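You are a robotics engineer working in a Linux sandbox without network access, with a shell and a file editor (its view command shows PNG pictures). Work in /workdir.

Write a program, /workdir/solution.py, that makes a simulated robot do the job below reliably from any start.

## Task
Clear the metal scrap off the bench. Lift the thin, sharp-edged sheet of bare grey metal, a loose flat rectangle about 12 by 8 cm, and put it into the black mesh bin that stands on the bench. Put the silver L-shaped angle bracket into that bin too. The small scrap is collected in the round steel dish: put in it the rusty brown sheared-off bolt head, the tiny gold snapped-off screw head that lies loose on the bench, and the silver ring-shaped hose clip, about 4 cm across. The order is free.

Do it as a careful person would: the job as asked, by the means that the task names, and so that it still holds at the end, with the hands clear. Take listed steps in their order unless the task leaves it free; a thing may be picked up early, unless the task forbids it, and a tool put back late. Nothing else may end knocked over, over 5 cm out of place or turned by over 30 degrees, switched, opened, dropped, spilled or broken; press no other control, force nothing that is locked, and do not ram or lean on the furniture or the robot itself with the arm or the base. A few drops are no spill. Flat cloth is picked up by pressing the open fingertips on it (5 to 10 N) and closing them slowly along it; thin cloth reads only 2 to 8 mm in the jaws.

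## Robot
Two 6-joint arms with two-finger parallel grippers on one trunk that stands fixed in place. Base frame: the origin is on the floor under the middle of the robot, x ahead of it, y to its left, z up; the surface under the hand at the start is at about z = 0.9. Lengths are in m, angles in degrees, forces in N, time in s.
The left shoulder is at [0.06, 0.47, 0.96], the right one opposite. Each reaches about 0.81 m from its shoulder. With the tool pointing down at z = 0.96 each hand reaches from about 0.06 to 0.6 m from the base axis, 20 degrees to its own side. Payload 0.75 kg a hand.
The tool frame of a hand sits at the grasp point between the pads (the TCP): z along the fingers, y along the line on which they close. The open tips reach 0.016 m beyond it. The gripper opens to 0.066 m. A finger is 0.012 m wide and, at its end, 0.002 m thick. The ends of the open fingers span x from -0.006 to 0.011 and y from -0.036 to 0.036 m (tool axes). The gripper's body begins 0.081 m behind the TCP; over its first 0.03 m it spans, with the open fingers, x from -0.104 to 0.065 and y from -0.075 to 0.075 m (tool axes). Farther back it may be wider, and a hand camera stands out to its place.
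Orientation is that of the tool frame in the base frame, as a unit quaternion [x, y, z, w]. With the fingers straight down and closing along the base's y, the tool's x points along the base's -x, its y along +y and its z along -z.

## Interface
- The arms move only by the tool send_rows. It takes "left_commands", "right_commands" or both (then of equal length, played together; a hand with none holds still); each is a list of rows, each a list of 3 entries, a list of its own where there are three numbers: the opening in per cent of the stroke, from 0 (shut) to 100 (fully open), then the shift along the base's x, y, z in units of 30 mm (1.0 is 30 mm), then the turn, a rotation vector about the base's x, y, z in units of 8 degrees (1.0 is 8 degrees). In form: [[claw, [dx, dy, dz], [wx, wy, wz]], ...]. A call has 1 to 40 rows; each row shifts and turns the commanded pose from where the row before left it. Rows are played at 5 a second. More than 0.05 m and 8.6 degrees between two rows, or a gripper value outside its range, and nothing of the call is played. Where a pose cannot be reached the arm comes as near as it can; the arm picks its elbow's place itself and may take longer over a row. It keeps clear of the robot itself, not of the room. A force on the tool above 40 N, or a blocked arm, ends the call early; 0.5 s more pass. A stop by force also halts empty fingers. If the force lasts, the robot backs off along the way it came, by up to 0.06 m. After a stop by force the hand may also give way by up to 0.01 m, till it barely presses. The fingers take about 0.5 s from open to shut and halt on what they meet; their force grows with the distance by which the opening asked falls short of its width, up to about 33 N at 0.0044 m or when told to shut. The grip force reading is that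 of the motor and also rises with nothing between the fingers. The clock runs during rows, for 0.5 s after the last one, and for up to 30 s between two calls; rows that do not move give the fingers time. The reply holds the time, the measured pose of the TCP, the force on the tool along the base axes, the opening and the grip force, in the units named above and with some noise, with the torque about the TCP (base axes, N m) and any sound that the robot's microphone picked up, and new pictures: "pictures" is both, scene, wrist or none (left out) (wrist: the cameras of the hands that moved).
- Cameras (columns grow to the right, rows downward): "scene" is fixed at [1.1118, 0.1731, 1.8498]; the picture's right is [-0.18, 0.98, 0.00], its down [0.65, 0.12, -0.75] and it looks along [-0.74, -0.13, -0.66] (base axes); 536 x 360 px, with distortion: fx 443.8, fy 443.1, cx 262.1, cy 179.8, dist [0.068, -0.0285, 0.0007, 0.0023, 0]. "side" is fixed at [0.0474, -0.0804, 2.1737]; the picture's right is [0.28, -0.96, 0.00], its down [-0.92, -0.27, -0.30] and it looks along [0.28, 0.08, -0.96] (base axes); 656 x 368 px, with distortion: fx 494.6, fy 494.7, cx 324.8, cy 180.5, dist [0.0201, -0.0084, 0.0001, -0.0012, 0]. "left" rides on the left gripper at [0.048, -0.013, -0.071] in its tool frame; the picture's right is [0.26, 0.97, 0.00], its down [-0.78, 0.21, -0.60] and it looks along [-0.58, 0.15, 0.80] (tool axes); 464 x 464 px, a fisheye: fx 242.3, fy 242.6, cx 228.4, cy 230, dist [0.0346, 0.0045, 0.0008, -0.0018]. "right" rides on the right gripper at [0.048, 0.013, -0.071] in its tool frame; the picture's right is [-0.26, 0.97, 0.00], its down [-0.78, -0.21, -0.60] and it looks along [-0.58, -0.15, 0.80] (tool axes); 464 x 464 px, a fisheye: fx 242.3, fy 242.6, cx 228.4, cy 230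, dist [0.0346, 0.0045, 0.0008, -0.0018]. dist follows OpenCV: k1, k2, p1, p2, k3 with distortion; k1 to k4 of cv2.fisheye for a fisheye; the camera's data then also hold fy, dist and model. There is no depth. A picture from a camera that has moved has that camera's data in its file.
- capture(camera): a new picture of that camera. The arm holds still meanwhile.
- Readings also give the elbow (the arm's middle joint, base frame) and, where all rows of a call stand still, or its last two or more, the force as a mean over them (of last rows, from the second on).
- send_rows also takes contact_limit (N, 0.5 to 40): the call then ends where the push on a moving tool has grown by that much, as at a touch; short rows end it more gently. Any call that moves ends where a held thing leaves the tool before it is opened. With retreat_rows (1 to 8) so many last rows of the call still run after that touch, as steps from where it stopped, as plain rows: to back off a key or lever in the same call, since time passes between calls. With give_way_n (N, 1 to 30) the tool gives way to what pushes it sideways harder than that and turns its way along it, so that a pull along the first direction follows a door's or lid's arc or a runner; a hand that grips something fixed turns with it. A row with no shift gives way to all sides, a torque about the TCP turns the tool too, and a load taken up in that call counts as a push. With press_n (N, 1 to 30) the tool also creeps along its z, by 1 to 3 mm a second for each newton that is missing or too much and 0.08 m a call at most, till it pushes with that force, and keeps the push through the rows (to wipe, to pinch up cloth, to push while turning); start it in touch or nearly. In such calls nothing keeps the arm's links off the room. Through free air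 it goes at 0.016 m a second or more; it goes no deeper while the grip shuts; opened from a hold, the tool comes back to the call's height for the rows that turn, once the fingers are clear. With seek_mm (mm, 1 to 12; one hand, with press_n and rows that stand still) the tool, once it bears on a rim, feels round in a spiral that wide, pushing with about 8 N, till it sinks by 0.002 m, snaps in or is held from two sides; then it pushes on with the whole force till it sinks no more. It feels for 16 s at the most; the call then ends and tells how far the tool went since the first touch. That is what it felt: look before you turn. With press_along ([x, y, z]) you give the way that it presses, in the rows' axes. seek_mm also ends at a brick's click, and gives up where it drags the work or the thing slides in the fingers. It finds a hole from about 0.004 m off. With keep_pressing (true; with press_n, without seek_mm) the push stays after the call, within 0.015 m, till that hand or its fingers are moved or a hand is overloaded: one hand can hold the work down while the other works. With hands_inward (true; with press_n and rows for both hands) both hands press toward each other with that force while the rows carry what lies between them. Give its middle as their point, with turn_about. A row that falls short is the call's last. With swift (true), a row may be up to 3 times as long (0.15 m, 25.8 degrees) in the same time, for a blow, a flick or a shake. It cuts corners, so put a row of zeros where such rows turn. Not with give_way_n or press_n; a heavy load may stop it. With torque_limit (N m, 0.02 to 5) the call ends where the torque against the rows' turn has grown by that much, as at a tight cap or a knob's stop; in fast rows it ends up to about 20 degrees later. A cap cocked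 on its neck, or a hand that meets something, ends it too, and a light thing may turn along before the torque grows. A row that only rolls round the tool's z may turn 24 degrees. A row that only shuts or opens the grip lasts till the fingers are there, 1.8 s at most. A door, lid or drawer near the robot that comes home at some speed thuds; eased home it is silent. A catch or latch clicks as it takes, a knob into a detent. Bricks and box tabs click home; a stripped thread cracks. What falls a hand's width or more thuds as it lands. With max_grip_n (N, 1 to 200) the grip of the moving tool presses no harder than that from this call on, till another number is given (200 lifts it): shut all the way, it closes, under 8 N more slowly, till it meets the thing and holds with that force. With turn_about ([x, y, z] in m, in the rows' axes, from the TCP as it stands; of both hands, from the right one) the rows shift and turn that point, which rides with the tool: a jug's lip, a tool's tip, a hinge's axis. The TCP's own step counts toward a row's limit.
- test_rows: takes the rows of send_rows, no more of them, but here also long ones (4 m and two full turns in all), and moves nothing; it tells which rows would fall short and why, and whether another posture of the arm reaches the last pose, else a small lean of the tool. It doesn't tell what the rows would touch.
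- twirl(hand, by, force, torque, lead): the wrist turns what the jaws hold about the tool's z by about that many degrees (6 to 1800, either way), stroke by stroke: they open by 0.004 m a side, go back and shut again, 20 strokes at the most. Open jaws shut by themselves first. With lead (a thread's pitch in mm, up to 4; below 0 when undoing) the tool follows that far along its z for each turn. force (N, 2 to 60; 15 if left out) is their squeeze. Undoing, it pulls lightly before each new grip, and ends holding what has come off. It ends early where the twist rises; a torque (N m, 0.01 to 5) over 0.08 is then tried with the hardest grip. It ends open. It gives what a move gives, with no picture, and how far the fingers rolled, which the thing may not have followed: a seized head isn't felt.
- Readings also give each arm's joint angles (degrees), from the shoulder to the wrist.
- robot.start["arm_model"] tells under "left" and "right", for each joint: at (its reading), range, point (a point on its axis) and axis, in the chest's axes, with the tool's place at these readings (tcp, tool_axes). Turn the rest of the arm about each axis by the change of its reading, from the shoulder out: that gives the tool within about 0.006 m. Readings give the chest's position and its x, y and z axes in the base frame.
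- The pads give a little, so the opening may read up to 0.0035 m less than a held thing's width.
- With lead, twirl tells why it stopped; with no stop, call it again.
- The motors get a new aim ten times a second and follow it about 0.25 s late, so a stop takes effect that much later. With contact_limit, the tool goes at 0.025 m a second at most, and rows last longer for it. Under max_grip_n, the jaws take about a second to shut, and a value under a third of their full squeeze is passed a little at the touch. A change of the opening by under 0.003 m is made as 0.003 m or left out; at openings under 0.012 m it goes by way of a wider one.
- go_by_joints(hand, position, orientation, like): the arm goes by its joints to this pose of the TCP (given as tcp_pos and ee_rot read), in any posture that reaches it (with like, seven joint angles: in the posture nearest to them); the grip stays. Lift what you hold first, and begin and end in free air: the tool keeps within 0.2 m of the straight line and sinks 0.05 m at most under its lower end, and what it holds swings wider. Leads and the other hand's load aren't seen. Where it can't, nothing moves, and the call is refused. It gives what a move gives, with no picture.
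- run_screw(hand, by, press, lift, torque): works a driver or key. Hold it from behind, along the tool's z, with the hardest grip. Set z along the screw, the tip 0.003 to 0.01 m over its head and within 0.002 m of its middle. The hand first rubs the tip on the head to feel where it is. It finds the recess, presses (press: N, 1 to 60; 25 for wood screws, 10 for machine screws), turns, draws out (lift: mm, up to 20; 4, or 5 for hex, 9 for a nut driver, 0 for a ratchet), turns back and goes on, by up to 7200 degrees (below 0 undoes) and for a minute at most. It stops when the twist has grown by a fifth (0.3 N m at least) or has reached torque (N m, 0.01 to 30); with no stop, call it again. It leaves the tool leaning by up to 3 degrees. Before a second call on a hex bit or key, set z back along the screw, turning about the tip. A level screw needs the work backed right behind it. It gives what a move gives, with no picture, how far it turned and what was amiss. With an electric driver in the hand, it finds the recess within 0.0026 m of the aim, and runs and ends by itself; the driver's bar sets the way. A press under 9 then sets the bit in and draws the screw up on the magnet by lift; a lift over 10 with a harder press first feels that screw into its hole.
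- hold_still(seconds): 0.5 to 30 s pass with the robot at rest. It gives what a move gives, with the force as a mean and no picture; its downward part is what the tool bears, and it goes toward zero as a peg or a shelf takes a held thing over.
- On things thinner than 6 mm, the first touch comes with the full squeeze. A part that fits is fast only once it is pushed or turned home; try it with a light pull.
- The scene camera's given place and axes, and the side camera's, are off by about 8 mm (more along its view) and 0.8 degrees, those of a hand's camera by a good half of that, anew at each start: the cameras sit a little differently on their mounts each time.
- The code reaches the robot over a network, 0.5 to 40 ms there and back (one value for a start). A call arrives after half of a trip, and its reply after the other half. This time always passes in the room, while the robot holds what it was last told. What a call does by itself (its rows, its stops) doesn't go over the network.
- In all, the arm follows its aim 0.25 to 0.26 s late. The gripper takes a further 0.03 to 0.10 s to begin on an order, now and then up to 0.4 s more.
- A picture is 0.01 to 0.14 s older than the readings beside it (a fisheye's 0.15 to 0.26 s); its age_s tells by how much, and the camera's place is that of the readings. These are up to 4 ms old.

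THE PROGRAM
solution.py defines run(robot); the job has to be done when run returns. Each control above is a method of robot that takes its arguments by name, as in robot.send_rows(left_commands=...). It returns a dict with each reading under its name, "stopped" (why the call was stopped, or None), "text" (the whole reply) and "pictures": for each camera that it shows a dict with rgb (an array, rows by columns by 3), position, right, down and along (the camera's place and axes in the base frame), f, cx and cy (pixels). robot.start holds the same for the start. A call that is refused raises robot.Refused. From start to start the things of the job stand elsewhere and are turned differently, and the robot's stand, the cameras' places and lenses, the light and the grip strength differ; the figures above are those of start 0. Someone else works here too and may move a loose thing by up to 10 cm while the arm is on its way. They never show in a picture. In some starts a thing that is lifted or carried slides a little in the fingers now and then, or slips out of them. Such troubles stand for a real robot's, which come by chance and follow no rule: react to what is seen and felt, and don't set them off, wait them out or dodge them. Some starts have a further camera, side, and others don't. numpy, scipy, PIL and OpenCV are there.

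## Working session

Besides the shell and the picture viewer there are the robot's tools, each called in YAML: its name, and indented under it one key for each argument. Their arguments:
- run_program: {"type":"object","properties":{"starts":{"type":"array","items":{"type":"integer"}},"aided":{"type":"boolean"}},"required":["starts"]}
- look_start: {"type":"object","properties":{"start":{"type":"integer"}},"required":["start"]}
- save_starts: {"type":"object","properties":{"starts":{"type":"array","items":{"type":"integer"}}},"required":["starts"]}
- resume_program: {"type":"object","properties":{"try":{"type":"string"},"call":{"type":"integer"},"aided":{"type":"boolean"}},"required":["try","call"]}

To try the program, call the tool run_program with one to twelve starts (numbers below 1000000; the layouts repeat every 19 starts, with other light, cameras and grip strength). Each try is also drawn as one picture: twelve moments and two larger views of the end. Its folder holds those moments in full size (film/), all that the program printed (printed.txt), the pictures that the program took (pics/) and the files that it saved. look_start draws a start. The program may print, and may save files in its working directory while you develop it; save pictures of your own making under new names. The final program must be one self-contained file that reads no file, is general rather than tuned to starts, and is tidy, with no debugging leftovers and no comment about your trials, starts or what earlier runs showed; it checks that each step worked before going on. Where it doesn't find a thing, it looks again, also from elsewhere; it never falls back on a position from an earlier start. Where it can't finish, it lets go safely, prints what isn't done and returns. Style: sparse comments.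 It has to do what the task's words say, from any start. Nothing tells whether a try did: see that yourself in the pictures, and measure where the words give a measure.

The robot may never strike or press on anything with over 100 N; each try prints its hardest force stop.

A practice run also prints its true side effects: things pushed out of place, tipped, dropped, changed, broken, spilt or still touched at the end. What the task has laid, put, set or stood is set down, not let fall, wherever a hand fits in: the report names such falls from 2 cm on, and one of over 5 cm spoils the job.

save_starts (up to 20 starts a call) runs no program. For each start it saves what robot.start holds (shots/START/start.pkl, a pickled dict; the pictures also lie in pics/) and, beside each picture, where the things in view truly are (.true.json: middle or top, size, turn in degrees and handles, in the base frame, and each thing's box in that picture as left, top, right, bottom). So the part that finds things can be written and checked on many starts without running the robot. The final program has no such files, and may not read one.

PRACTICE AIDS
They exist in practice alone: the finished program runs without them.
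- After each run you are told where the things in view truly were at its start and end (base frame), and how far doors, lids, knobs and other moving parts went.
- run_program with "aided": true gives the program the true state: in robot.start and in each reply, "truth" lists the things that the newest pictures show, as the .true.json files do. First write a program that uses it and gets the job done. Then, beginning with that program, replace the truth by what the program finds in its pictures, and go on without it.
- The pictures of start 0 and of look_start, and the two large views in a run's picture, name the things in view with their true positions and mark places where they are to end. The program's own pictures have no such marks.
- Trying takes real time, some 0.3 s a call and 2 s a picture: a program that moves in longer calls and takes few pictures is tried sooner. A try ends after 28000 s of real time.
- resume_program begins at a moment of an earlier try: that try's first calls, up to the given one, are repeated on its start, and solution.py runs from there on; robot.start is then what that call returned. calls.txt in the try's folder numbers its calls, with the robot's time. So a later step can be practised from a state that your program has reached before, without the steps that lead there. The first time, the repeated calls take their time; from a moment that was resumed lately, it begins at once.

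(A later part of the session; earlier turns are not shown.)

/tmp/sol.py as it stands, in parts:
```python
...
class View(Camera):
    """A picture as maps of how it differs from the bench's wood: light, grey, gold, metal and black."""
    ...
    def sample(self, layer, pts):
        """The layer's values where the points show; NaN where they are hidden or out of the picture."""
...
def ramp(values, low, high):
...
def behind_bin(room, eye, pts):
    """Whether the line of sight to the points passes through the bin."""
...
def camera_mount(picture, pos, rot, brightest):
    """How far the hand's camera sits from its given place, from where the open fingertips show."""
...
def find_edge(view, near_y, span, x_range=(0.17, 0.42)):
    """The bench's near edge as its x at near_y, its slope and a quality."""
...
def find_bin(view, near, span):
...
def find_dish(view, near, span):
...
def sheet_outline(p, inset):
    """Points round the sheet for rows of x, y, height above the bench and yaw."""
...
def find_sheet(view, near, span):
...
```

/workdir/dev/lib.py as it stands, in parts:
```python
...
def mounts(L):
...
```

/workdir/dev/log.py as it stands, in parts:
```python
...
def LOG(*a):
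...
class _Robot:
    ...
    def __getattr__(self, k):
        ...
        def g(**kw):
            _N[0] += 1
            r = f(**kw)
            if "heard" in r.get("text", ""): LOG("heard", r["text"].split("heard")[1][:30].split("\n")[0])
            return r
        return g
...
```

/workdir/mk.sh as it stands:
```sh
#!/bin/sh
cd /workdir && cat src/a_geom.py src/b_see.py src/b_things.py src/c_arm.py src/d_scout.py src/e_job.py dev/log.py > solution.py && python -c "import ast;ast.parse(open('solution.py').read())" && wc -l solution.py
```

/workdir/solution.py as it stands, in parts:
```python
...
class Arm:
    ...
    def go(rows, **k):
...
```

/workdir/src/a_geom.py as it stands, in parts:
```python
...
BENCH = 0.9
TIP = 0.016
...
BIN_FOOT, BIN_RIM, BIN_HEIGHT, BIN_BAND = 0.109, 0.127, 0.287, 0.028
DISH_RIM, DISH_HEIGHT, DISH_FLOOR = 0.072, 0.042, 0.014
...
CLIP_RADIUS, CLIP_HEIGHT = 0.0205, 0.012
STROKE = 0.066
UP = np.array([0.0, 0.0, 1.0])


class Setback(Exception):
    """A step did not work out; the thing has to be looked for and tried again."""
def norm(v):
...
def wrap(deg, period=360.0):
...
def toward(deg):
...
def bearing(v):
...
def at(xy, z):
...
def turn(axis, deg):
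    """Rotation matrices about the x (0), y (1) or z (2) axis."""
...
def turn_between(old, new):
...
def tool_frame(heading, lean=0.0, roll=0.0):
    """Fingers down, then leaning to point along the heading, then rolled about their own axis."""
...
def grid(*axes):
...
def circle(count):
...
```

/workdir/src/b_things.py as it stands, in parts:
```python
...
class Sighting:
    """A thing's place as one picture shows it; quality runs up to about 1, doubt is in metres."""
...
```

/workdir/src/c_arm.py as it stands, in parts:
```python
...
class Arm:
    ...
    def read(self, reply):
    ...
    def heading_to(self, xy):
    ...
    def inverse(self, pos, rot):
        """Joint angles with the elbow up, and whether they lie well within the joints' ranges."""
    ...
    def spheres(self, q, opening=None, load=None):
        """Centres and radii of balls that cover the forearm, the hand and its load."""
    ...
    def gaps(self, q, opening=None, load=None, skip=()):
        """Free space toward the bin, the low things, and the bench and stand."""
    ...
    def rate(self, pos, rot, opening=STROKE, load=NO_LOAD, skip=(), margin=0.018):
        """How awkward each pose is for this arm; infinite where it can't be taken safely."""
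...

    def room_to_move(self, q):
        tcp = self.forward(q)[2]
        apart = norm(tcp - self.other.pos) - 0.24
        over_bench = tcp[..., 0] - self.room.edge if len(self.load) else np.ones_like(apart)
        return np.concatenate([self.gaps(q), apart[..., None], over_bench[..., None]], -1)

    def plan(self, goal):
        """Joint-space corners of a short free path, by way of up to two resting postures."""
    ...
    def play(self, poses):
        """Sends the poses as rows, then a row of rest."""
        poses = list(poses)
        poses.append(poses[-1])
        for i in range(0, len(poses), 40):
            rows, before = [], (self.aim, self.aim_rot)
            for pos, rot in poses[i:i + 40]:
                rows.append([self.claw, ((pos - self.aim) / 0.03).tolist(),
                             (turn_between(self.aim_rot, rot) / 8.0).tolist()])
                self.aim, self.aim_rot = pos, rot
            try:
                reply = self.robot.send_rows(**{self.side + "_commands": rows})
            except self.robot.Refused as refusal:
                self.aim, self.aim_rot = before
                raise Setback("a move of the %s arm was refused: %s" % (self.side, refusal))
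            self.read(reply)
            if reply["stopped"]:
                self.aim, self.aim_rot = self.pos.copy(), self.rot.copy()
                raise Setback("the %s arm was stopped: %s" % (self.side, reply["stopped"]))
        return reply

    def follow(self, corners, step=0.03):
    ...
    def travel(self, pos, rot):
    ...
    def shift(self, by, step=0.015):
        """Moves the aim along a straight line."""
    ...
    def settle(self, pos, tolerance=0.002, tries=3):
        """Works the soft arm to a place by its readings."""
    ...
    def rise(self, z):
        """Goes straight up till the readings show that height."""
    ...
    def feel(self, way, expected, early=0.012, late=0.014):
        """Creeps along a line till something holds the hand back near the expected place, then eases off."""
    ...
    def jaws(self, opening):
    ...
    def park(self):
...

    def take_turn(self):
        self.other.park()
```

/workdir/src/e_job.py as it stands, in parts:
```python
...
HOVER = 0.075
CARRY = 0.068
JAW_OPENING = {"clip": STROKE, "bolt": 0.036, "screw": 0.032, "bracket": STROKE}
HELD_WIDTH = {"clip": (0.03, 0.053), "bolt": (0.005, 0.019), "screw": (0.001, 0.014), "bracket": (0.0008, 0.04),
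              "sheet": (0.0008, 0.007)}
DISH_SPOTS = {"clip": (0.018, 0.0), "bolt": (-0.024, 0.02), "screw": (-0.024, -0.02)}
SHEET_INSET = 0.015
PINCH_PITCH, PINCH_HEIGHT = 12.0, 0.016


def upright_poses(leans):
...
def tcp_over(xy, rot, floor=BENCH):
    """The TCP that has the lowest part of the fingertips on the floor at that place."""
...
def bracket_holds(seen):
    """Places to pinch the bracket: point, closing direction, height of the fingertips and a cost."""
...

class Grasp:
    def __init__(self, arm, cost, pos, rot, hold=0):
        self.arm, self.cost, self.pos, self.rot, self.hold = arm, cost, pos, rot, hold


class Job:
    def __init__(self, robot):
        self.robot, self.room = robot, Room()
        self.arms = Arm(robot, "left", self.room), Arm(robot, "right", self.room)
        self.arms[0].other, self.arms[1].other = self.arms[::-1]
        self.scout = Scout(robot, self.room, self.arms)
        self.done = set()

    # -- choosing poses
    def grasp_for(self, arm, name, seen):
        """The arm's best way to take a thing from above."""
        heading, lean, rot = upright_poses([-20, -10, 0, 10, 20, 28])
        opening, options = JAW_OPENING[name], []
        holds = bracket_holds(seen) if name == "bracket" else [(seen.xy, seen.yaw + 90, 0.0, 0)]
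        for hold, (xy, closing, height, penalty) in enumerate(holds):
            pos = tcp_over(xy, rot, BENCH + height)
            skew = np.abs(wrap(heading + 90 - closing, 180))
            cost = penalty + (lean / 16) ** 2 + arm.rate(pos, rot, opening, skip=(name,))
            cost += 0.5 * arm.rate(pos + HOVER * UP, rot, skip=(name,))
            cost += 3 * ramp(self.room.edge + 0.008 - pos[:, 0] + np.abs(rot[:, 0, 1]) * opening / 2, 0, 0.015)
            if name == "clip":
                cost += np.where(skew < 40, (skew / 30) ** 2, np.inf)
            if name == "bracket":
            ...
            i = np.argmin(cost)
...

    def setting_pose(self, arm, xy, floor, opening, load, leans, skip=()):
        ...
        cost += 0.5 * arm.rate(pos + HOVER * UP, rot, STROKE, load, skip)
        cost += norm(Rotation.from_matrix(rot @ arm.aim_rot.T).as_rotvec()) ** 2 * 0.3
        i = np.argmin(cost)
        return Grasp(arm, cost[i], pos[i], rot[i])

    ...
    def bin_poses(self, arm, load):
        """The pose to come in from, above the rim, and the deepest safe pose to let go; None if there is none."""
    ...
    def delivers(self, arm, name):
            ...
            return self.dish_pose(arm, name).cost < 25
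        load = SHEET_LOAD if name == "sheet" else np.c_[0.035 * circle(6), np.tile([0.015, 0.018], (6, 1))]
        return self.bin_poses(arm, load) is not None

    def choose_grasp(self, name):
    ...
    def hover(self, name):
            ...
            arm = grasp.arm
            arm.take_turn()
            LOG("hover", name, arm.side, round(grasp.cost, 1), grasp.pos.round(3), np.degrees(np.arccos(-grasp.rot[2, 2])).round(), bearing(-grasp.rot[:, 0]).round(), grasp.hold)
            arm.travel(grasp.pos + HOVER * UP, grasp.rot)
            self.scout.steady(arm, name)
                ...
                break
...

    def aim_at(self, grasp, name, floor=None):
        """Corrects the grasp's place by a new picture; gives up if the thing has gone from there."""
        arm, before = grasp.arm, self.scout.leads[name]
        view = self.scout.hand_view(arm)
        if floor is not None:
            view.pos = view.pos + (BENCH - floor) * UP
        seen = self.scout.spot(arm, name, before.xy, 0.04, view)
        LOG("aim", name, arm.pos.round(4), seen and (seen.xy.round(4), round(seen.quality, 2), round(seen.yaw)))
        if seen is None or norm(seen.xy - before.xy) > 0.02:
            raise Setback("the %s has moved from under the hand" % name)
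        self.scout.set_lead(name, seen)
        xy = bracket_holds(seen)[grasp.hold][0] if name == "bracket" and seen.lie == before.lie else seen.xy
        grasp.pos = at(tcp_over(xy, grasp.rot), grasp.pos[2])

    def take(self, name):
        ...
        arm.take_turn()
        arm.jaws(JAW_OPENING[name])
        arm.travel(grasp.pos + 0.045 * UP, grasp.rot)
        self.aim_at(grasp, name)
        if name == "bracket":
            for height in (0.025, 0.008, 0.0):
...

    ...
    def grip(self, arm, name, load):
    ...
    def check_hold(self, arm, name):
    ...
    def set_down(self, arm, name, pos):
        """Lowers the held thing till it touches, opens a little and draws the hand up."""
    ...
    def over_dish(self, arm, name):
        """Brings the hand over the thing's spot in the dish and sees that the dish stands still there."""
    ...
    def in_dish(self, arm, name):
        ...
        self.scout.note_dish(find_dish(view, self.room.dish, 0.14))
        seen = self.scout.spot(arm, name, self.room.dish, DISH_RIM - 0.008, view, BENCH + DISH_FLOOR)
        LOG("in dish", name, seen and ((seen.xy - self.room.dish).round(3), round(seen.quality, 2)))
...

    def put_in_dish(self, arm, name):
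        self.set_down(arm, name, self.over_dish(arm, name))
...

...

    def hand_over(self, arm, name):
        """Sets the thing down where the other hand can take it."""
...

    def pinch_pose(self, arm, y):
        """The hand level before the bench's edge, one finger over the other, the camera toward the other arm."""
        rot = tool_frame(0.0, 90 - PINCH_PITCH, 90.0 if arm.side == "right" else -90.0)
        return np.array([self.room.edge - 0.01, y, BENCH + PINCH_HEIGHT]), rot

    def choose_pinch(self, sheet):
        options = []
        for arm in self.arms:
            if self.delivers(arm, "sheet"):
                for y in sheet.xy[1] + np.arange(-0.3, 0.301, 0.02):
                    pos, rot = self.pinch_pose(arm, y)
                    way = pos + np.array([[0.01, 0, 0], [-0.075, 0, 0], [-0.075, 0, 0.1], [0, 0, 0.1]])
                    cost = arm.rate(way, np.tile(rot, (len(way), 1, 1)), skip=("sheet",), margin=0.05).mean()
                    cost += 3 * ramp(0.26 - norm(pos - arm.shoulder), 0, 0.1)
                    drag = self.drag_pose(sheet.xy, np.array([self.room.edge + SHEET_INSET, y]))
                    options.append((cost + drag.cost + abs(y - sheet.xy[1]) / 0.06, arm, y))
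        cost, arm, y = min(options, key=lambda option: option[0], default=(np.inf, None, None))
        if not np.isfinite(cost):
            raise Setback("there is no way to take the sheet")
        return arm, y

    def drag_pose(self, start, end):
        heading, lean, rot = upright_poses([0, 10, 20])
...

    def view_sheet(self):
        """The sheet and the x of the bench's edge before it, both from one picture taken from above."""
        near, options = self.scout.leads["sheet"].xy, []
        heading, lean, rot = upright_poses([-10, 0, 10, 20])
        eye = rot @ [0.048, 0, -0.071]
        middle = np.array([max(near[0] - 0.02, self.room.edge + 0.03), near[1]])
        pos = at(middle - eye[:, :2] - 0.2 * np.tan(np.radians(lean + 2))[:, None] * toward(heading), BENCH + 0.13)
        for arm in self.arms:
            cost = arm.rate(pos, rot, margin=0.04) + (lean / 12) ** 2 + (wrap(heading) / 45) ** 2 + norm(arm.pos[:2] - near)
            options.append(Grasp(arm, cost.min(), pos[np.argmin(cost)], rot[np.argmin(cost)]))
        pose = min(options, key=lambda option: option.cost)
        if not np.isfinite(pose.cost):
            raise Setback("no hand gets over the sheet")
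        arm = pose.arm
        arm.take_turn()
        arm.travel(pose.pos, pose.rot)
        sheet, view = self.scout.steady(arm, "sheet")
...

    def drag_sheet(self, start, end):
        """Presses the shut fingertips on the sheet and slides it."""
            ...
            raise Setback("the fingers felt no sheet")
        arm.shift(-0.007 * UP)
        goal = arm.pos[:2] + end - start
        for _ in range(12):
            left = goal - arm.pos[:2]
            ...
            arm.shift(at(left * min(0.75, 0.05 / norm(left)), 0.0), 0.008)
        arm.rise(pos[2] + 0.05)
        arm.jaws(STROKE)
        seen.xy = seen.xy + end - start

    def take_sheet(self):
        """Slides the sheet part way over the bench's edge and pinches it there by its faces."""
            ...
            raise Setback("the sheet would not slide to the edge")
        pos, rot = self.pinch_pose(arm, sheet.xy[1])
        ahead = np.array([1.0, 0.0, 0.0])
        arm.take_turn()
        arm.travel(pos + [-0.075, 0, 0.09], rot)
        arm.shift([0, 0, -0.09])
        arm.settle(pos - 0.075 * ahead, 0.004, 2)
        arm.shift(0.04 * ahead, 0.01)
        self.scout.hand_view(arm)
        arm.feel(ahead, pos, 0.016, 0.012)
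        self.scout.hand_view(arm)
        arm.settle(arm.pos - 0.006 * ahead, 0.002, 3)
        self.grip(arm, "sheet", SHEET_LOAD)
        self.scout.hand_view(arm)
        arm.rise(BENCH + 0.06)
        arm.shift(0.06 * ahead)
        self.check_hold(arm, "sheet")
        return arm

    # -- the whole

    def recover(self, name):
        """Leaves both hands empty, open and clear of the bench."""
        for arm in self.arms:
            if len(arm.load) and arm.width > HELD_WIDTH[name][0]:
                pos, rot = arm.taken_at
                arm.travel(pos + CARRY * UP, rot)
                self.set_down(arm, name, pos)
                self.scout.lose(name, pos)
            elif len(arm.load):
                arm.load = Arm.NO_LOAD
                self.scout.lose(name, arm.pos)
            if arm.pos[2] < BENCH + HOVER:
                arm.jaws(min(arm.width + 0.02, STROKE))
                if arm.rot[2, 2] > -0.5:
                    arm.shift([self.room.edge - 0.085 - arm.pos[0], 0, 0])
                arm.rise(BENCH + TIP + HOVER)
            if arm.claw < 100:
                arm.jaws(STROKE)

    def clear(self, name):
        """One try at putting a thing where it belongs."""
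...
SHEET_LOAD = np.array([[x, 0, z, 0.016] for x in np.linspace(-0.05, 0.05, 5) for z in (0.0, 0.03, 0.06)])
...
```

```bash
cd /workdir && python - <<'EOF'
import re
def sub(f, old, new, count=1):
    s=open(f).read()
    assert s.count(old)>=1, (f, old)
    open(f,'w').write(s.replace(old,new,count))

# arm
f='src/c_arm.py'
sub(f,'''            if reply["stopped"]:
                self.aim, self.aim_rot = self.pos.copy(), self.rot.copy()
                raise Setback("the %s arm was stopped: %s" % (self.side, reply["stopped"]))
        return reply
''','''            if reply["stopped"] or "out of reach" in reply["text"] or norm(self.aim - self.pos) > 0.055:
                LOG("TEXT", reply["text"], self.aim, self.pos)
                self.aim, self.aim_rot = self.pos.copy(), self.rot.copy()
                raise Setback("the %s arm did not get there (%s)" % (self.side, reply["stopped"] or "out of reach"))
        return reply
''')
sub(f,'''    def take_turn(self):
        self.other.park()
''','''    def go(self, pos, rot):
        self.other.park()
        self.travel(pos, rot)
''')
EOF
cat > src/d_scout.py <<'EOF'


# ---------------------------------------------------------------- keeping track

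FINDERS = {"clip": find_clip, "bolt": find_bolt, "screw": find_screw, "bracket": find_bracket, "sheet": find_sheet}
BULK = {"clip": (0.029, 0.012), "bolt": (0.009, 0.009), "screw": (0.006, 0.008), "bracket": (0.033, 0.05)}


class Scout:
    """Takes the pictures and keeps the best knowledge of where everything is."""

    def __init__(self, robot, room, arms):
        self.robot, self.room, self.arms = robot, room, arms
        self.leads, self.misleads = dict.fromkeys(FINDERS), {name: [] for name in FINDERS}
        self.bins, self.edges, self.bin_in_scene, self.bin_measured, self.dish_doubt = [], [], None, False, 1.0
        self.open_jaws, self.mounts, self.sample_views = {arm: [] for arm in arms}, {}, {}
        self.stations = []
        self.cells = at(grid(np.arange(0.22, 0.63, 0.025), np.arange(-0.72, 0.73, 0.025)), BENCH)
        self.unseen = self.likely = np.exp(-norm((self.cells[:, :2] - [0.3, 0.0]) / [0.25, 0.6]) ** 2)

    def begin(self):
        pictures = self.robot.start["pictures"]
        for camera in ("scene", "side"):
            if camera in pictures:
                self.overview(camera, pictures[camera])
        for arm in self.arms:
            self.scan(arm, self.hand_view(arm, pictures.get(arm.side)), FINDERS)

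    def fixed_view(self, camera, picture=None):
        picture = picture or self.robot.capture(camera=camera)["pictures"][camera]
        balls = [ball for arm in self.arms for ball in zip(*arm.spheres(arm.inverse(arm.pos, arm.rot)[0]))]
        return View(picture, self.room, balls=balls)

    def hand_view(self, arm, picture=None):
        if picture is None:
            arm.read(self.robot.hold_still(seconds=0.5))
            picture = self.robot.capture(camera=arm.side)["pictures"][arm.side]
        shots = self.open_jaws[arm]
        if arm.width > STROKE - 0.001 and (len(shots) < 4 or arm not in self.mounts):
            shots.append(np.asarray(picture["rgb"], np.float32)[..., :3].mean(-1))
            mount = camera_mount(picture, arm.pos, arm.rot, np.max(shots, 0))
            if mount is not None:
                self.mounts[arm] = mount
        view = View(picture, self.room, (arm.pos, arm.rot, arm.width), self.mounts.get(arm, np.zeros(3)))
        self.sample_views.setdefault(arm, view)
        return view

    def overview(self, camera="scene", picture=None):
        """Finds the edge, the bin, the dish and the sheet in a fixed camera's picture."""
        view, middle = self.fixed_view(camera, picture), np.array([0.3, 0.0])
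        self.note_edge(find_edge(view, 0.0, 0.5), 0.02)
        seen = None if self.bin_measured else find_bin(view, middle, 0.6)
        if seen:
            self.note_bin(seen)
            if camera == "scene":
                self.bin_in_scene = seen.xy
        self.note_dish(find_dish(view, middle, 0.6))
        self.note("sheet", find_sheet(view, middle, 0.6))

    def note_edge(self, edge, doubt):
        if edge[2] > 0.85 and abs(edge[1]) < 0.15:
            self.edges.append((edge[0], doubt ** -2))
            places, weights = zip(*self.edges)
            self.room.edge = np.average(places, weights=weights)

    def note_bin(self, seen):
        self.bins.append((seen.xy, seen.doubt ** -2))
        places, weights = zip(*self.bins)
        self.room.bin = np.average(places, 0, weights)

    def note_dish(self, seen):
        if seen is None:
            return
        moved = self.room.dish is not None and norm(seen.xy - self.room.dish) > 2 * (seen.doubt + self.dish_doubt)
        if seen.doubt < self.dish_doubt or (moved and seen.quality > 0.75):
            self.room.dish, self.dish_doubt = seen.xy, seen.doubt

    def check_bin(self):
        """Follows the bin in the scene camera; tells whether it has been moved."""
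        seen = find_bin(self.fixed_view("scene"), self.room.bin, 0.14)
        LOG("check bin", seen and (seen.xy.round(3), round(seen.quality, 2)), self.bin_in_scene)
        if seen is None:
            return False
        if self.bin_in_scene is None:
            self.bin_in_scene = seen.xy
        change = seen.xy - self.bin_in_scene
        if norm(change) < 0.025:
            return False
        self.bin_in_scene, self.bins = seen.xy, []
        seen.xy = self.room.bin + change
        self.note_bin(seen)
        return True

    def measure_bin(self):
        """Looks down on the bin's rim with an empty hand."""
        tried = []
        for _ in range(3):
            centre, top = self.room.bin, BENCH + BIN_HEIGHT
            arm = min(self.arms, key=lambda a: norm(a.shoulder[:2] - centre))
            lean, roll, short, z = grid(np.arange(20, 81, 15), [-150, -120, -90, 0, 90, 120, 150],
                                        np.arange(0, 0.25, 0.03), top + np.arange(0.08, 0.25, 0.04)).T
            heading = arm.heading_to(centre)
            pos, rot = at(centre - short[:, None] * toward(heading), z), tool_frame(heading, lean, roll)
            cost = 10 * short + sum(5 * (norm(pos - p) < 0.05) for p in tried)
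            _, pos, rot = self.vantage([arm], pos, rot, at(centre + (BIN_RIM + 0.02) * circle(24), top), cost, 0.06)
            tried.append(pos)
            arm.go(pos, rot)
            seen = find_bin(self.hand_view(arm), centre, 0.13)
            LOG("measure bin", arm.side, pos.round(3), np.degrees(np.arccos(-rot[2, 2])).round(), centre.round(3), seen and (seen.xy.round(3), round(seen.quality, 2)))
            if not self.check_bin() and seen:
                self.room.bin, self.bin_measured = seen.xy, True
                return

    def surroundings(self, view):
        """Brings the edge, the bin and the dish up to date from a hand's picture."""
        room, here = self.room, view.hand[0]
        if view.pos[0] > room.edge:
            reach = norm(here - [room.edge, here[1], BENCH])
            self.note_edge(find_edge(view, here[1], 0.12, (room.edge - 0.06, room.edge + 0.06)), 0.003 + 0.06 * reach)
        if room.bin is None:
            seen = find_bin(view, here, 0.35)
            if seen and seen.quality > 0.75:
                self.note_bin(seen)
        self.note_dish(find_dish(view, *((here, 0.35) if room.dish is None else (room.dish, 0.13))))

    def on_bench(self, sightings):
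        room = self.room
        return [s for s in sightings if s.xy[0] > room.edge - 0.01 - s.doubt
                and (room.dish is None or norm(s.xy - room.dish) > DISH_RIM - 0.005)
                and (room.bin is None or norm(s.xy - room.bin) > BIN_FOOT - 0.01)]

    def trust(self, name, seen):
        if seen is None:
            return -1.0
        return seen.quality - 6 * seen.doubt - 0.25 * sum(norm(seen.xy - xy) < 0.035 for xy in self.misleads[name])

    def note(self, name, sightings):
        self.set_lead(name, max([self.leads[name]] + self.on_bench(sightings), key=lambda s: self.trust(name, s)))

    def set_lead(self, name, seen):
        self.leads[name] = seen
        self.room.lumps.pop(name, None)
        if seen is not None and name in BULK:
            self.room.lumps[name] = (seen.xy, *BULK[name])

    def lose(self, name, near):
        """Forgets a thing's place, so that the next search begins round there."""
        self.set_lead(name, None)
        self.stations = []
        self.unseen = 0.2 * self.likely + np.exp(-(norm(self.cells[:, :2] - near[:2]) / 0.13) ** 2)

    def shows(self, arm, pos, rot, pts):
        """Which of the points the open hand's camera has in view, for one pose or for rows of them."""
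        view = self.sample_views[arm]
        from_pos, from_rot, _ = view.hand
        return np.isfinite(view.sample(view.clear, from_pos + (pts - pos[..., None, :]) @ rot @ from_rot.T))

    def vantage(self, arms, pos, rot, pts, cost=0.0, margin=0.04):
        """Of the given arms and poses, those that show the points best."""
        costs = np.array([cost + arm.rate(pos, rot, margin=margin) + norm(pos - arm.pos)
                          + 15 * (1 - self.shows(arm, pos, rot, pts).mean(-1)) for arm in arms])
        which, i = np.unravel_index(np.argmin(costs), costs.shape)
        if not np.isfinite(costs[which, i]):
            raise Setback("no hand gets to a place to look from")
        return arms[which], pos[i], rot[i]

    def in_sight(self, arm, pos, rot):
        """Which cells of the bench the open hand's camera shows well from a pose."""
        eye = pos + rot @ HAND_EYE
        return (self.shows(arm, pos, rot, self.cells) & ~behind_bin(self.room, eye, self.cells)
                & (norm(self.cells - eye) < 0.33) & (self.cells[:, 0] > self.room.edge - 0.02))

    def scan(self, arm, view, names):
        self.surroundings(view)
        for name in names:
            self.note(name, FINDERS[name](view, arm.pos, 0.25))
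        self.unseen = np.where(self.in_sight(arm, arm.pos, arm.rot), 0.2, 1.0) * self.unseen

    def next_station(self):
        """The arm and pose that show most of what has been seen least."""
        options = []
        farthest = self.room.edge + 0.03 if self.room.bin is None else 0.6
        for arm in self.arms:
            x, y, swing, lean = grid(np.arange(self.room.edge + 0.02, farthest, 0.075), np.arange(-0.6, 0.61, 0.1),
                                     [-70, -35, 0, 35, 70], [-10, 5, 20]).T
            pos = at(np.c_[x, y], BENCH + TIP + 0.15)
            rot = tool_frame(bearing(pos - arm.shoulder) + swing, lean)
            cost = arm.rate(pos, rot, margin=0.05)
            for i in np.flatnonzero(np.isfinite(cost)):
                repeats = sum(norm(pos[i] - p) < 0.11 and norm(turn_between(r, rot[i])) < 40 for p, r in self.stations)
                effort = 1 + 0.1 * cost[i] + 0.5 * norm(pos[i] - arm.pos) + 2 * repeats
                options.append((self.unseen @ self.in_sight(arm, pos[i], rot[i]) / effort, arm, pos[i], rot[i]))
        return max(options, key=lambda option: option[0])[1:]

    def search(self, names, looks=14):
        """Looks over the bench, from ever new places, till the named things and both containers are found."""
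        for look in range(looks):
            missing = [name for name in names if self.trust(name, self.leads[name]) < 0.55 - 0.02 * look]
            if not missing and self.room.bin is not None and self.room.dish is not None:
                return
            arm, pos, rot = self.next_station()
            self.stations.append((pos, rot))
            arm.go(pos, rot)
            self.scan(arm, self.hand_view(arm), names)
            LOG("search", arm.side, pos.round(2), {n: (s.xy.round(3), round(s.quality, 2)) for n, s in self.leads.items() if s and n in names})

    def spot(self, view, name, near, span, floor=BENCH):
        """The thing as a hand's picture shows it close by, or None."""
        found = FINDERS[name](view, near, span) if floor == BENCH else FINDERS[name](view, near, span, floor)
        found = [s for s in found if norm(s.xy - near[:2]) < span]
        return max(self.on_bench(found) if floor == BENCH else found, key=lambda s: s.quality, default=None)

    def steady(self, arm, name):
        """Looks till the thing is seen twice in the same place, since someone may be moving it."""
        expected, last = self.leads[name].xy, None
        for _ in range(5):
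            view = self.hand_view(arm)
            seen = self.spot(view, name, expected, 0.15)
            LOG("steady", name, seen and (seen.xy.round(4), round(seen.quality, 2), round(seen.yaw), seen.lie))
            if seen and last and norm(seen.xy - last.xy) < 0.004:
                self.surroundings(view)
                self.set_lead(name, seen)
                return seen, view
            last = seen
        self.misleads[name].append(expected)
        self.lose(name, expected)
        raise Setback("the %s is not where it was seen" % name)
EOF
python - <<'EOF'
import os
os.chdir('/workdir')
def sub(f, old, new, count=1):
    s=open(f).read()
    assert s.count(old)>=1, (f, old)
    open(f,'w').write(s.replace(old,new,count))
sub('src/a_geom.py','STROKE = 0.066\n','STROKE = 0.066\nHAND_EYE = np.array([0.048, 0.0, -0.071])\n')
f='src/e_job.py'
s=open(f).read()
s=re.sub(r'( +)arm\.take_turn\(\)\n((?: +LOG.*\n)?) +arm\.travel\(',r'\2\1arm.go(',s) if (re:=__import__('re')) else s
s=s.replace('''        arm.take_turn()
        arm.jaws(JAW_OPENING[name])
        arm.travel(''','''        arm.jaws(JAW_OPENING[name])
        arm.go(''')
open(f,'w').write(s)
sub(f,'''PINCH_PITCH, PINCH_HEIGHT = 12.0, 0.016
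''','''PINCH_PITCH, PINCH_HEIGHT, PINCH_CLEAR_OF_SHOULDER = 12.0, 0.016, 0.275
AHEAD = np.array([1.0, 0.0, 0.0])
''')
sub(f,'''class Grasp:''','''def sheet_load(rot, inset=SHEET_INSET, yaw=90.0):
    """Balls over the pinched sheet, in the tool's frame."""
    ahead, left = (grid(np.linspace(-0.05, 0.05, 5), [-0.03, 0, 0.03]) @ turn(2, yaw)[:2, :2].T).T
    return np.c_[left * rot[1, 0], 0 * left, ahead + inset + 0.015, np.full(len(left), 0.016)]


class Grasp:''')
sub(f,'''            cost += 3 * ramp(self.room.edge''','''            cost += arm.turn_cost(rot)
            cost += 3 * ramp(self.room.edge''')
sub(f,'''        cost += norm(Rotation.from_matrix(rot @ arm.aim_rot.T).as_rotvec()) ** 2 * 0.3
''','''        cost += arm.turn_cost(rot)
''')
sub('src/c_arm.py','''    def room_to_move(self, q):''','''    def turn_cost(self, rot):
        return norm(turn_between(self.aim_rot, rot)) / 120

    def room_to_move(self, q):''')
sub(f,'''        load = SHEET_LOAD if name == "sheet" else np.c_[0.035 * circle(6), np.tile([0.015, 0.018], (6, 1))]
        return self.bin_poses(arm, load) is not None
''','''        if len(arm.load):
            load = arm.load
        elif name == "sheet":
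            load = sheet_load(self.pinch_pose(arm, 0.0)[1], SHEET_INSET + 0.01) + [0, 0, 0, 0.004]
        else:
            load = np.c_[0.035 * circle(6), np.tile([0.015, 0.018], (6, 1))]
        return self.bin_poses(arm, load) is not None
''')
sub(f,'''        """Corrects the grasp's place by a new picture; gives up if the thing has gone from there."""
        arm, before = grasp.arm, self.scout.leads[name]
        view = self.scout.hand_view(arm)
        if floor is not None:
            view.pos = view.pos + (BENCH - floor) * UP
        seen = self.scout.spot(arm, name, before.xy, 0.04, view)
        LOG("aim", name, arm.pos.round(4), seen and (seen.xy.round(4), round(seen.quality, 2), round(seen.yaw)))
        if seen is None or norm(seen.xy - before.xy) > 0.02:
            raise Setback("the %s has moved from under the hand" % name)
        self.scout.set_lead(name, seen)
        xy = bracket_holds(seen)[grasp.hold][0] if name == "bracket" and seen.lie == before.lie else seen.xy
        grasp.pos = at(tcp_over(xy, grasp.rot), grasp.pos[2])
''','''        """Corrects the grasp's place by a new picture; tells whether the thing still showed there."""
        arm, before = grasp.arm, self.scout.leads[name]
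        view = self.scout.hand_view(arm)
        view.pos = view.pos + (BENCH - floor) * UP
        seen = self.scout.spot(view, name, before.xy, 0.04)
        LOG("aim", name, arm.pos.round(4), seen and (seen.xy.round(4), round(seen.quality, 2), round(seen.yaw)))
        if seen is None or norm(seen.xy - before.xy) > 0.02:
            return False
        if name == "bracket" and (seen.lie != before.lie or abs(wrap(seen.yaw - before.yaw)) > 15):
            return False
        self.scout.set_lead(name, seen)
        xy = bracket_holds(seen)[grasp.hold][0] if name == "bracket" else seen.xy
        grasp.pos = at(tcp_over(xy, grasp.rot), grasp.pos[2])
        return True
''')
sub(f,'def aim_at(self, grasp, name, floor=None):','def aim_at(self, grasp, name, floor=BENCH):')
sub(f,'''        self.aim_at(grasp, name)
        if name == "bracket":''','''        if not (self.aim_at(grasp, name) or self.aim_at(grasp, name)):
            raise Setback("the %s is no longer under the hand" % name)
        if name == "bracket":''')
sub(f,'''        seen = self.scout.spot(arm, name, self.room.dish, DISH_RIM - 0.008, view, BENCH + DISH_FLOOR)''',
'''        seen = self.scout.spot(view, name, self.room.dish, DISH_RIM - 0.008, BENCH + DISH_FLOOR)''')
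s=open(f).read()
a=s.index('    def put_in_dish'); b=s.index('    def hand_over')
s=s[:a]+'''    def look_into_dish(self, name):
        """Whether the thing lies in the dish, as seen from up to three sides."""
        heading, lean, rot = upright_poses([0, 15])
        shunned = np.zeros(len(heading))
        for _ in range(3):
            pos = at(self.room.dish - 0.02 * toward(heading), BENCH + 0.1)
            floor = at(self.room.dish + 0.045 * circle(12), BENCH + DISH_FLOOR)
            arm, pos, chosen = self.scout.vantage(self.arms, pos, rot, floor, shunned)
            shunned += 8 * (norm(turn_between(chosen, rot)) < 50)
            arm.go(pos, chosen)
            if self.in_dish(arm, name):
                return True
        return False

    def put_in_dish(self, arm, name):
        self.set_down(arm, name, self.over_dish(arm, name))
        if not (self.in_dish(arm, name) or self.look_into_dish(name)):
            self.confirm_gone(name, self.room.dish)

    def confirm_gone(self, name, near):
        """Makes sure that a thing which was let go in its container doesn't lie beside it."""
        self.scout.lose(name, near)
        self.scout.search([name], 4)
        if self.scout.trust(name, self.scout.leads[name]) > 0.5:
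            raise Setback("the %s lies on the bench again" % name)
        self.scout.set_lead(name, None)

    def put_in_bin(self, arm, name):
        self.scout.check_bin()
        for _ in range(4):
            poses = self.bin_poses(arm, arm.load)
            if poses is None:
                raise Setback("the %s hand can't reach into the bin" % arm.side)
            entry, low, rot = poses
            arm.travel(entry + 0.01 * UP, rot)
            arm.settle(entry, 0.006, 2)
            self.scout.hand_view(arm)  #dbg
            LOG("bin", entry.round(3), low.round(3), np.degrees(np.arccos(-rot[2, 2])).round(), self.room.bin.round(3))
            if not self.scout.check_bin():
                break
        else:
            raise Setback("the bin was not found standing still")
        for part in (0.5, 1.0):
            arm.shift(part * (low - arm.pos))
        self.check_hold(arm, name)
        LOG("release", (arm.pos - low).round(3), arm.gaps(arm.inverse(arm.pos, arm.rot)[0]).round(3))
        arm.load = Arm.NO_LOAD
        arm.jaws(0.04)
        for part in (0.5, 1.0):
            arm.shift(part * (entry - arm.pos))
        arm.jaws(STROKE)
        self.scout.hand_view(arm)  #dbg

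'''+s[b:]
a=s.index('    def pinch_pose'); b=s.index('    def drag_pose')
s=s[:a]+'''    def pinch_pose(self, arm, y):
        """The hand nearly level before the bench's edge, one finger over the other."""
        rot = tool_frame(0.0, 90 - PINCH_PITCH, -90.0 if arm.side == "right" else 90.0)
        return np.array([self.room.edge - 0.01, y, BENCH + PINCH_HEIGHT]), rot

    def choose_pinch(self, sheet):
        options = []
        for arm in self.arms:
            if self.delivers(arm, "sheet"):
                for y in arm.shoulder[1] - np.sign(arm.shoulder[1]) * np.arange(PINCH_CLEAR_OF_SHOULDER + 0.015, 0.55, 0.02):
                    pos, rot = self.pinch_pose(arm, y)
                    way = pos + np.array([[0.01, 0, 0], [-0.075, 0, 0], [-0.075, 0, 0.06], [0.04, 0, 0.07]])
                    cost = arm.rate(way, np.tile(rot, (len(way), 1, 1)), margin=0.05).mean()
                    drag = self.drag_pose(sheet.xy, np.array([self.room.edge + SHEET_INSET, y]))
                    options.append((cost + drag.cost + abs(y - sheet.xy[1]) / 0.06, arm, y))
        cost, arm, y = min(options, key=lambda option: option[0], default=(np.inf, None, None))
        if not np.isfinite(cost):
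            raise Setback("there is no way to take the sheet")
        return arm, y

'''+s[b:]
a=s.index('    def view_sheet'); b=s.index('    def drag_sheet')
s=s[:a]+'''    def view_sheet(self):
        """The sheet and the x of the bench's edge before it, both from one picture taken from above."""
        sheet, edge = self.scout.leads["sheet"], self.room.edge
        heading, lean, x, y, z = grid(np.arange(-90, 91, 15), [-20, -10, 0, 10, 20], np.arange(0, 0.13, 0.03),
                                      [-0.04, 0, 0.04], [0.13, 0.17]).T
        pts = np.vstack([sheet_outline(np.array([[*sheet.xy, 0, sheet.yaw]]), -0.01)[0],
                         at(grid([edge - 0.02, edge + 0.02], sheet.xy[1] + np.linspace(-0.15, 0.15, 15)), BENCH)])
        arm, pos, rot = self.scout.vantage(self.arms, np.c_[edge + x, sheet.xy[1] + y, BENCH + z],
                                           tool_frame(heading, lean), pts, (heading / 60) ** 2 + 20 * z)
        arm.go(pos, rot)
        sheet, view = self.scout.steady(arm, "sheet")
        edge, _, quality = find_edge(view, sheet.xy[1], 0.17, (edge - 0.05, edge + 0.05))
        LOG("sheet", arm.side, sheet.xy.round(4), round(edge, 4), round(quality, 2), round(self.room.edge, 4))
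        return sheet, edge if quality > 0.4 else None

'''+s[b:]
s=s.replace('''        arm.shift(-0.007 * UP)
        goal = arm.pos[:2] + end - start
''','''        arm.shift(-0.005 * UP)
        goal, slack = arm.pos[:2] + end - start, arm.aim - arm.pos
''').replace('''        arm.rise(pos[2] + 0.05)
        arm.jaws(STROKE)
        seen.xy''','''        arm.shift(at(slack - (arm.aim - arm.pos), 0.0))
        LOG("eased", ((goal - arm.pos[:2]) * 1e3).round(1), arm.force)
        arm.rise(pos[2] + 0.05)
        arm.jaws(STROKE)
        seen.xy''')
a=s.index('        pos, rot = self.pinch_pose(arm, sheet.xy[1])')
s=s[:a]+'''        pos, rot = self.pinch_pose(arm, sheet.xy[1])
        arm.go(pos - 0.075 * AHEAD + 0.05 * UP, rot)
        arm.shift(-0.05 * UP)
        arm.settle(pos - 0.075 * AHEAD, 0.004, 2)
        arm.shift(0.04 * AHEAD, 0.01)
        self.scout.hand_view(arm)  #dbg
        arm.feel(AHEAD, pos, 0.016, 0.012)
        arm.settle(arm.pos - 0.006 * AHEAD, 0.002, 3)
        self.scout.hand_view(arm)  #dbg
        self.grip(arm, "sheet", sheet_load(rot, inset, sheet.yaw))
        self.scout.hand_view(arm)  #dbg
        arm.rise(BENCH + 0.04)
        arm.shift(0.04 * (AHEAD + UP))
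        self.check_hold(arm, "sheet")
        return arm

    # -- the whole

    def recover(self, name):
        """Leaves both hands empty, open and clear of the bench."""
        for arm in self.arms:
            if len(arm.load) and arm.width > HELD_WIDTH[name][0]:
                pos, rot = arm.taken_at
                arm.travel(pos + CARRY * UP, rot)
                self.set_down(arm, name, pos)
                self.scout.lose(name, pos)
            elif len(arm.load):
                self.dropped[name] = arm.pos + arm.rot @ arm.load[:, :3].mean(0)
                arm.load = Arm.NO_LOAD
                self.scout.lose(name, arm.pos)
            if arm.pos[2] < BENCH + HOVER:
                arm.jaws(min(arm.width + 0.02, STROKE))
                if arm.rot[2, 2] > -0.5:
                    arm.shift([self.room.edge - 0.085 - arm.pos[0], 0, 0])
                arm.rise(BENCH + HOVER)
            if arm.claw < 100:
                arm.jaws(STROKE)

    def fell_in(self, name):
        """Whether a thing that slipped out of the fingers has landed where it belongs."""
        spot = self.dropped.pop(name, None)
        if spot is None:
            return False
        if name in DISH_SPOTS:
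            return norm(spot[:2] - self.room.dish) < DISH_RIM + 0.06 and self.look_into_dish(name)
        if norm(spot[:2] - self.room.bin) > BIN_RIM + 0.04 or spot[2] < BENCH + BIN_HEIGHT - 0.15:
            return False
        self.confirm_gone(name, self.room.bin)
        return True

    def clear(self, name):
        """One try at putting a thing where it belongs."""
        if not self.fell_in(name):
            self.scout.search([name])
            if self.scout.leads[name] is None or self.room.bin is None or self.room.dish is None:
                raise Setback("the %s or its container was not found" % name)
            arm = self.take_sheet() if name == "sheet" else self.take(name)
            if not self.delivers(arm, name):
                return self.hand_over(arm, name)
            (self.put_in_dish if name in DISH_SPOTS else self.put_in_bin)(arm, name)
        self.done.add(name)

    def work(self):
        self.scout.begin()
        if self.room.bin is not None:
            attempt(self.scout.measure_bin)
        attempt(self.scout.search, FINDERS)
        for name in list(FINDERS) * 2:
            for _ in range(4):
                if name not in self.done and not attempt(self.clear, name):
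                    attempt(self.recover, name)
        for arm in self.arms:
            attempt(arm.park)


def attempt(step, *args):
    try:
        step(*args)
    except Setback as setback:
        print("Setback: %s." % setback)
        return False
    return True


def run(robot):
    job = Job(robot)
    with np.errstate(invalid="ignore"):
        job.work()
    missing = [name for name in FINDERS if name not in job.done]
    print("Not done: " + ", ".join(missing) if missing else "All the scrap is cleared.")
'''
s=s.replace("        self.done = set()\n","        self.done, self.dropped = set(), {}\n")
open(f,'w').write(s)
sub('dev/log.py','''            if "heard" in r.get("text", ""): LOG("heard", r["text"].split("heard")[1][:30].split("\\n")[0])''',
'''            for key in r:
                if ("sound" in key or "heard" in key) and r[key]: LOG("SOUND", key, r[key])''')
EOF
grep -n "take_turn\|SHEET_LOAD" src/*; ./mk.sh; ls shots | head -30; ls shots/0
```

```text
1594 solution.py
0
1
10
11
12
13
14
15
16
17
18
2
3
4
5
6
7
8
9
pics
start.pkl
```

```bash
cd /workdir && cat > dev/plan_all.py <<'EOF'
import pickle,json,glob,sys,time,numpy as np
src=''.join(open('/workdir/src/'+f).read() for f in('a_geom.py','b_see.py','b_things.py','c_arm.py','d_scout.py','e_job.py'))
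def LOG(*a): pass
exec(src)
np.set_printoptions(suppress=True,linewidth=200,precision=2)
NAMES=dict(sheet='box cover plate',bin='waste paper basket',bracket='angle bracket',bolt='sheared bolt head',dish='steel parts dish',screw='snapped screw head',clip='hose clip')
class R: pass
class Stop(Exception): pass
def lean(rot): return round(float(np.degrees(np.arccos(-rot[2,2]))))
for k in map(int,sys.argv[1:]) if sys.argv[1:] else range(19):
    r=R(); r.start=pickle.load(open(f'/workdir/shots/{k}/start.pkl','rb'))
    T={}
    for f in glob.glob(f'/workdir/shots/{k}/pics/*.true.json'):
        d=json.load(open(f)); d=d if isinstance(d,list) else d['things']
        for t in d:
            for a,n in NAMES.items():
                if t['name']==n: T[a]=t
    t0=time.time()
    job=Job(r); job.scout.begin(); room=job.room
    out=[k,round(time.time()-t0,1)]
    room.bin=np.array(T['bin']['centre'][:2]); room.dish=np.array(T['dish']['centre'][:2]); room.edge=T['sheet']['centre'][0]-0.13
    v=job.scout.sample_views[job.arms[0]]
    for n in FINDERS:
        y=T[n].get('yaw',T[n].get('turn',0))
        job.scout.set_lead(n,Sighting(v,T[n]['centre'],1.0,y+{'clip':-90}.get(n,0),'flat' if n=='bracket' else None))
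    def go(self,pos,rot):
        c=self.plan(self.inverse(pos,rot)[0]); out.append(f'[{self.side[0]} {pos} l{lean(rot)} q{self.inverse(pos,rot)[0].round()} n{len(c)}]'); raise Stop
    Arm.go=go
    for f in(job.scout.measure_bin,job.view_sheet):
        try: f()
        except Stop: pass
    for n in FINDERS:
        if n=='sheet':
            job.room.lumps={}
            a,y=job.choose_pinch(job.scout.leads[n]); out.append(f'pinch {a.side[0]} {y:.2f}')
            e,l,rot=job.bin_poses(a,sheet_load(job.pinch_pose(a,0)[1])); out.append(f'z{l[2]:.2f} l{lean(rot)}')
        else:
            g=job.choose_grasp(n); out.append(f'{n} {g.arm.side[0]}{g.cost:.1f}{"" if job.delivers(g.arm,n) else " RELAY"}')
    print(*out,round(time.time()-t0,1))
EOF
python dev/plan_all.py 2>&1 | tail -30
```

```text
<string>:475: RuntimeWarning: invalid value encountered in divide
<string>:455: RuntimeWarning: invalid value encountered in divide
0 5.8 [r [ 0.4  -0.22  1.31] l50 q[36. -8. 64. -0. 75.  0.] n2] [r [ 0.28 -0.38  1.03] l0 q[ 22. -23. 118.  -0.  84.  37.] n2] clip l1.5 bolt l0.3 screw l2.4 bracket r2.3 pinch r -0.18 z1.23 l60 7.0
1 4.5 [r [ 0.43 -0.2   1.31] l50 q[36.  0. 54.  0. 76. -0.] n2] [r [ 0.31 -0.32  1.07] l0 q[ 31. -13. 102.  -0.  91.  16.] n2] clip l3.8 bolt l0.2 screw l0.3 bracket r9.4 pinch r -0.18 z1.25 l60 5.4
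2 4.2 [r [ 0.41 -0.19  1.27] l65 q[ 38. -15.  88.   0.  42.  -0.] n2] [r [ 0.28 -0.28  1.03] l0 q[ 41. -13. 110.  -0.  83.  56.] n2] clip l0.8 bolt l0.2 screw l3.8 bracket r0.5 pinch r -0.18 z1.25 l60 5.3
3 4.2 [l [0.39 0.22 1.27] l65 q[-37. -21.  94.   0.  42.  -0.] n2] [r [ 0.25 -0.12  1.03] l0 q[61.  8. 86. -0. 86. 61.] n2] clip l4.5 bolt l0.0 screw l3.3 bracket r0.8 RELAY pinch l -0.06 z1.23 l60 5.0
4 4.0 [r [ 0.43 -0.25  1.27] l65 q[ 31. -19.  92.  -0.  42.   0.] n2] [r [ 0.3  -0.37  1.03] l20 q[ 25. -32. 127.  -4.  65.  11.] n2] clip l0.9 bolt l0.7 screw l0.5 bracket r1.0 pinch r -0.18 z1.23 l60 5.2
5 3.3 [r [ 0.44 -0.24  1.27] l65 q[ 31. -16.  89.  -0.  42.   0.] n2] [r [ 0.3  -0.37  1.03] l0 q[ 23. -18. 115.  -0.  84.   8.] n2] clip l0.6 bolt l0.1 screw l1.7 bracket r1.6 pinch r -0.18 z1.23 l60 4.1
6 4.3 [r [ 0.41 -0.19  1.31] l50 q[38. -2. 56.  0. 75.  0.] n2] [r [ 0.31 -0.32  1.07] l0 q[ 31. -13. 102.  -0.  91.  16.] n2] clip l3.5 bolt l0.1 screw l1.9 bracket r2.1 pinch r -0.18 z1.25 l60 4.9
7 4.1 [l [0.42 0.17 1.31] l50 q[-39.   3.  51.  -0.  76.   0.] n2] [r [ 0.25 -0.12  1.03] l20 q[ 70.  -0.  99. -17.  71.  59.] n2] clip l5.3 bolt l0.1 screw l0.3 bracket r0.7 RELAY pinch l -0.06 z1.26 l70 4.6
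8 4.1 [r [ 0.4  -0.2   1.31] l50 q[38. -5. 60.  0. 75. -0.] n2] [r [ 0.28 -0.28  1.03] l0 q[ 41. -13. 109.  -0.  83.  56.] n2] clip l2.0 bolt l0.2 screw l10.9 bracket r0.2 pinch r -0.18 z1.23 l60 5.1
9 3.0 [r [ 0.43 -0.23  1.27] l50 q[33. -7. 71.  0. 66. -0.] n3] [r [ 0.28 -0.42  1.03] l20 q[ 12. -39. 131.   1.  68.  -3.] n2] clip l0.6 bolt l0.2 screw r2.3 RELAY bracket r1.2 pinch r -0.18 z1.23 l60 4.0
10 4.4 [l [0.37 0.21 1.27] l65 q[-40. -22.  95.   0.  43.   0.] n2] [r [ 0.25 -0.16  1.03] l20 q[ 65. -10. 109. -12.  65.  38.] n2] clip l0.6 bolt l0.1 screw l12.9 bracket r1.0 pinch l -0.06 z1.23 l60 5.0
11 3.9 [l [0.39 0.22 1.31] l50 q[-37.  -9.  64.   0.  74.  -0.] n2] [r [ 0.25 -0.08  1.03] l10 q[ 69.  14.  78. -10.  87.  84.] n2] clip l2.1 bolt l0.1 screw l0.1 bracket r1.1 RELAY pinch l -0.06 z1.23 l60 4.5
12 3.8 [r [ 0.43 -0.26  1.27] l50 q[ 30. -12.  76.  -0.  66.   0.] n3] [r [ 0.28 -0.42  1.03] l20 q[ 12. -39. 131.   1.  68.  -3.] n2] clip l4.7 bolt l0.3 screw l1.3 bracket r1.2 pinch r -0.18 z1.23 l60 4.8
Traceback (most recent call last):
  File "/workdir/dev/plan_all.py", line 38, in <module>
    g=job.choose_grasp(n); out.append(f'{n} {g.arm.side[0]}{g.cost:.1f}{"" if job.delivers(g.arm,n) else " RELAY"}')
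  File "<string>", line 1178, in choose_grasp
Setback: no hand gets at the screw
```

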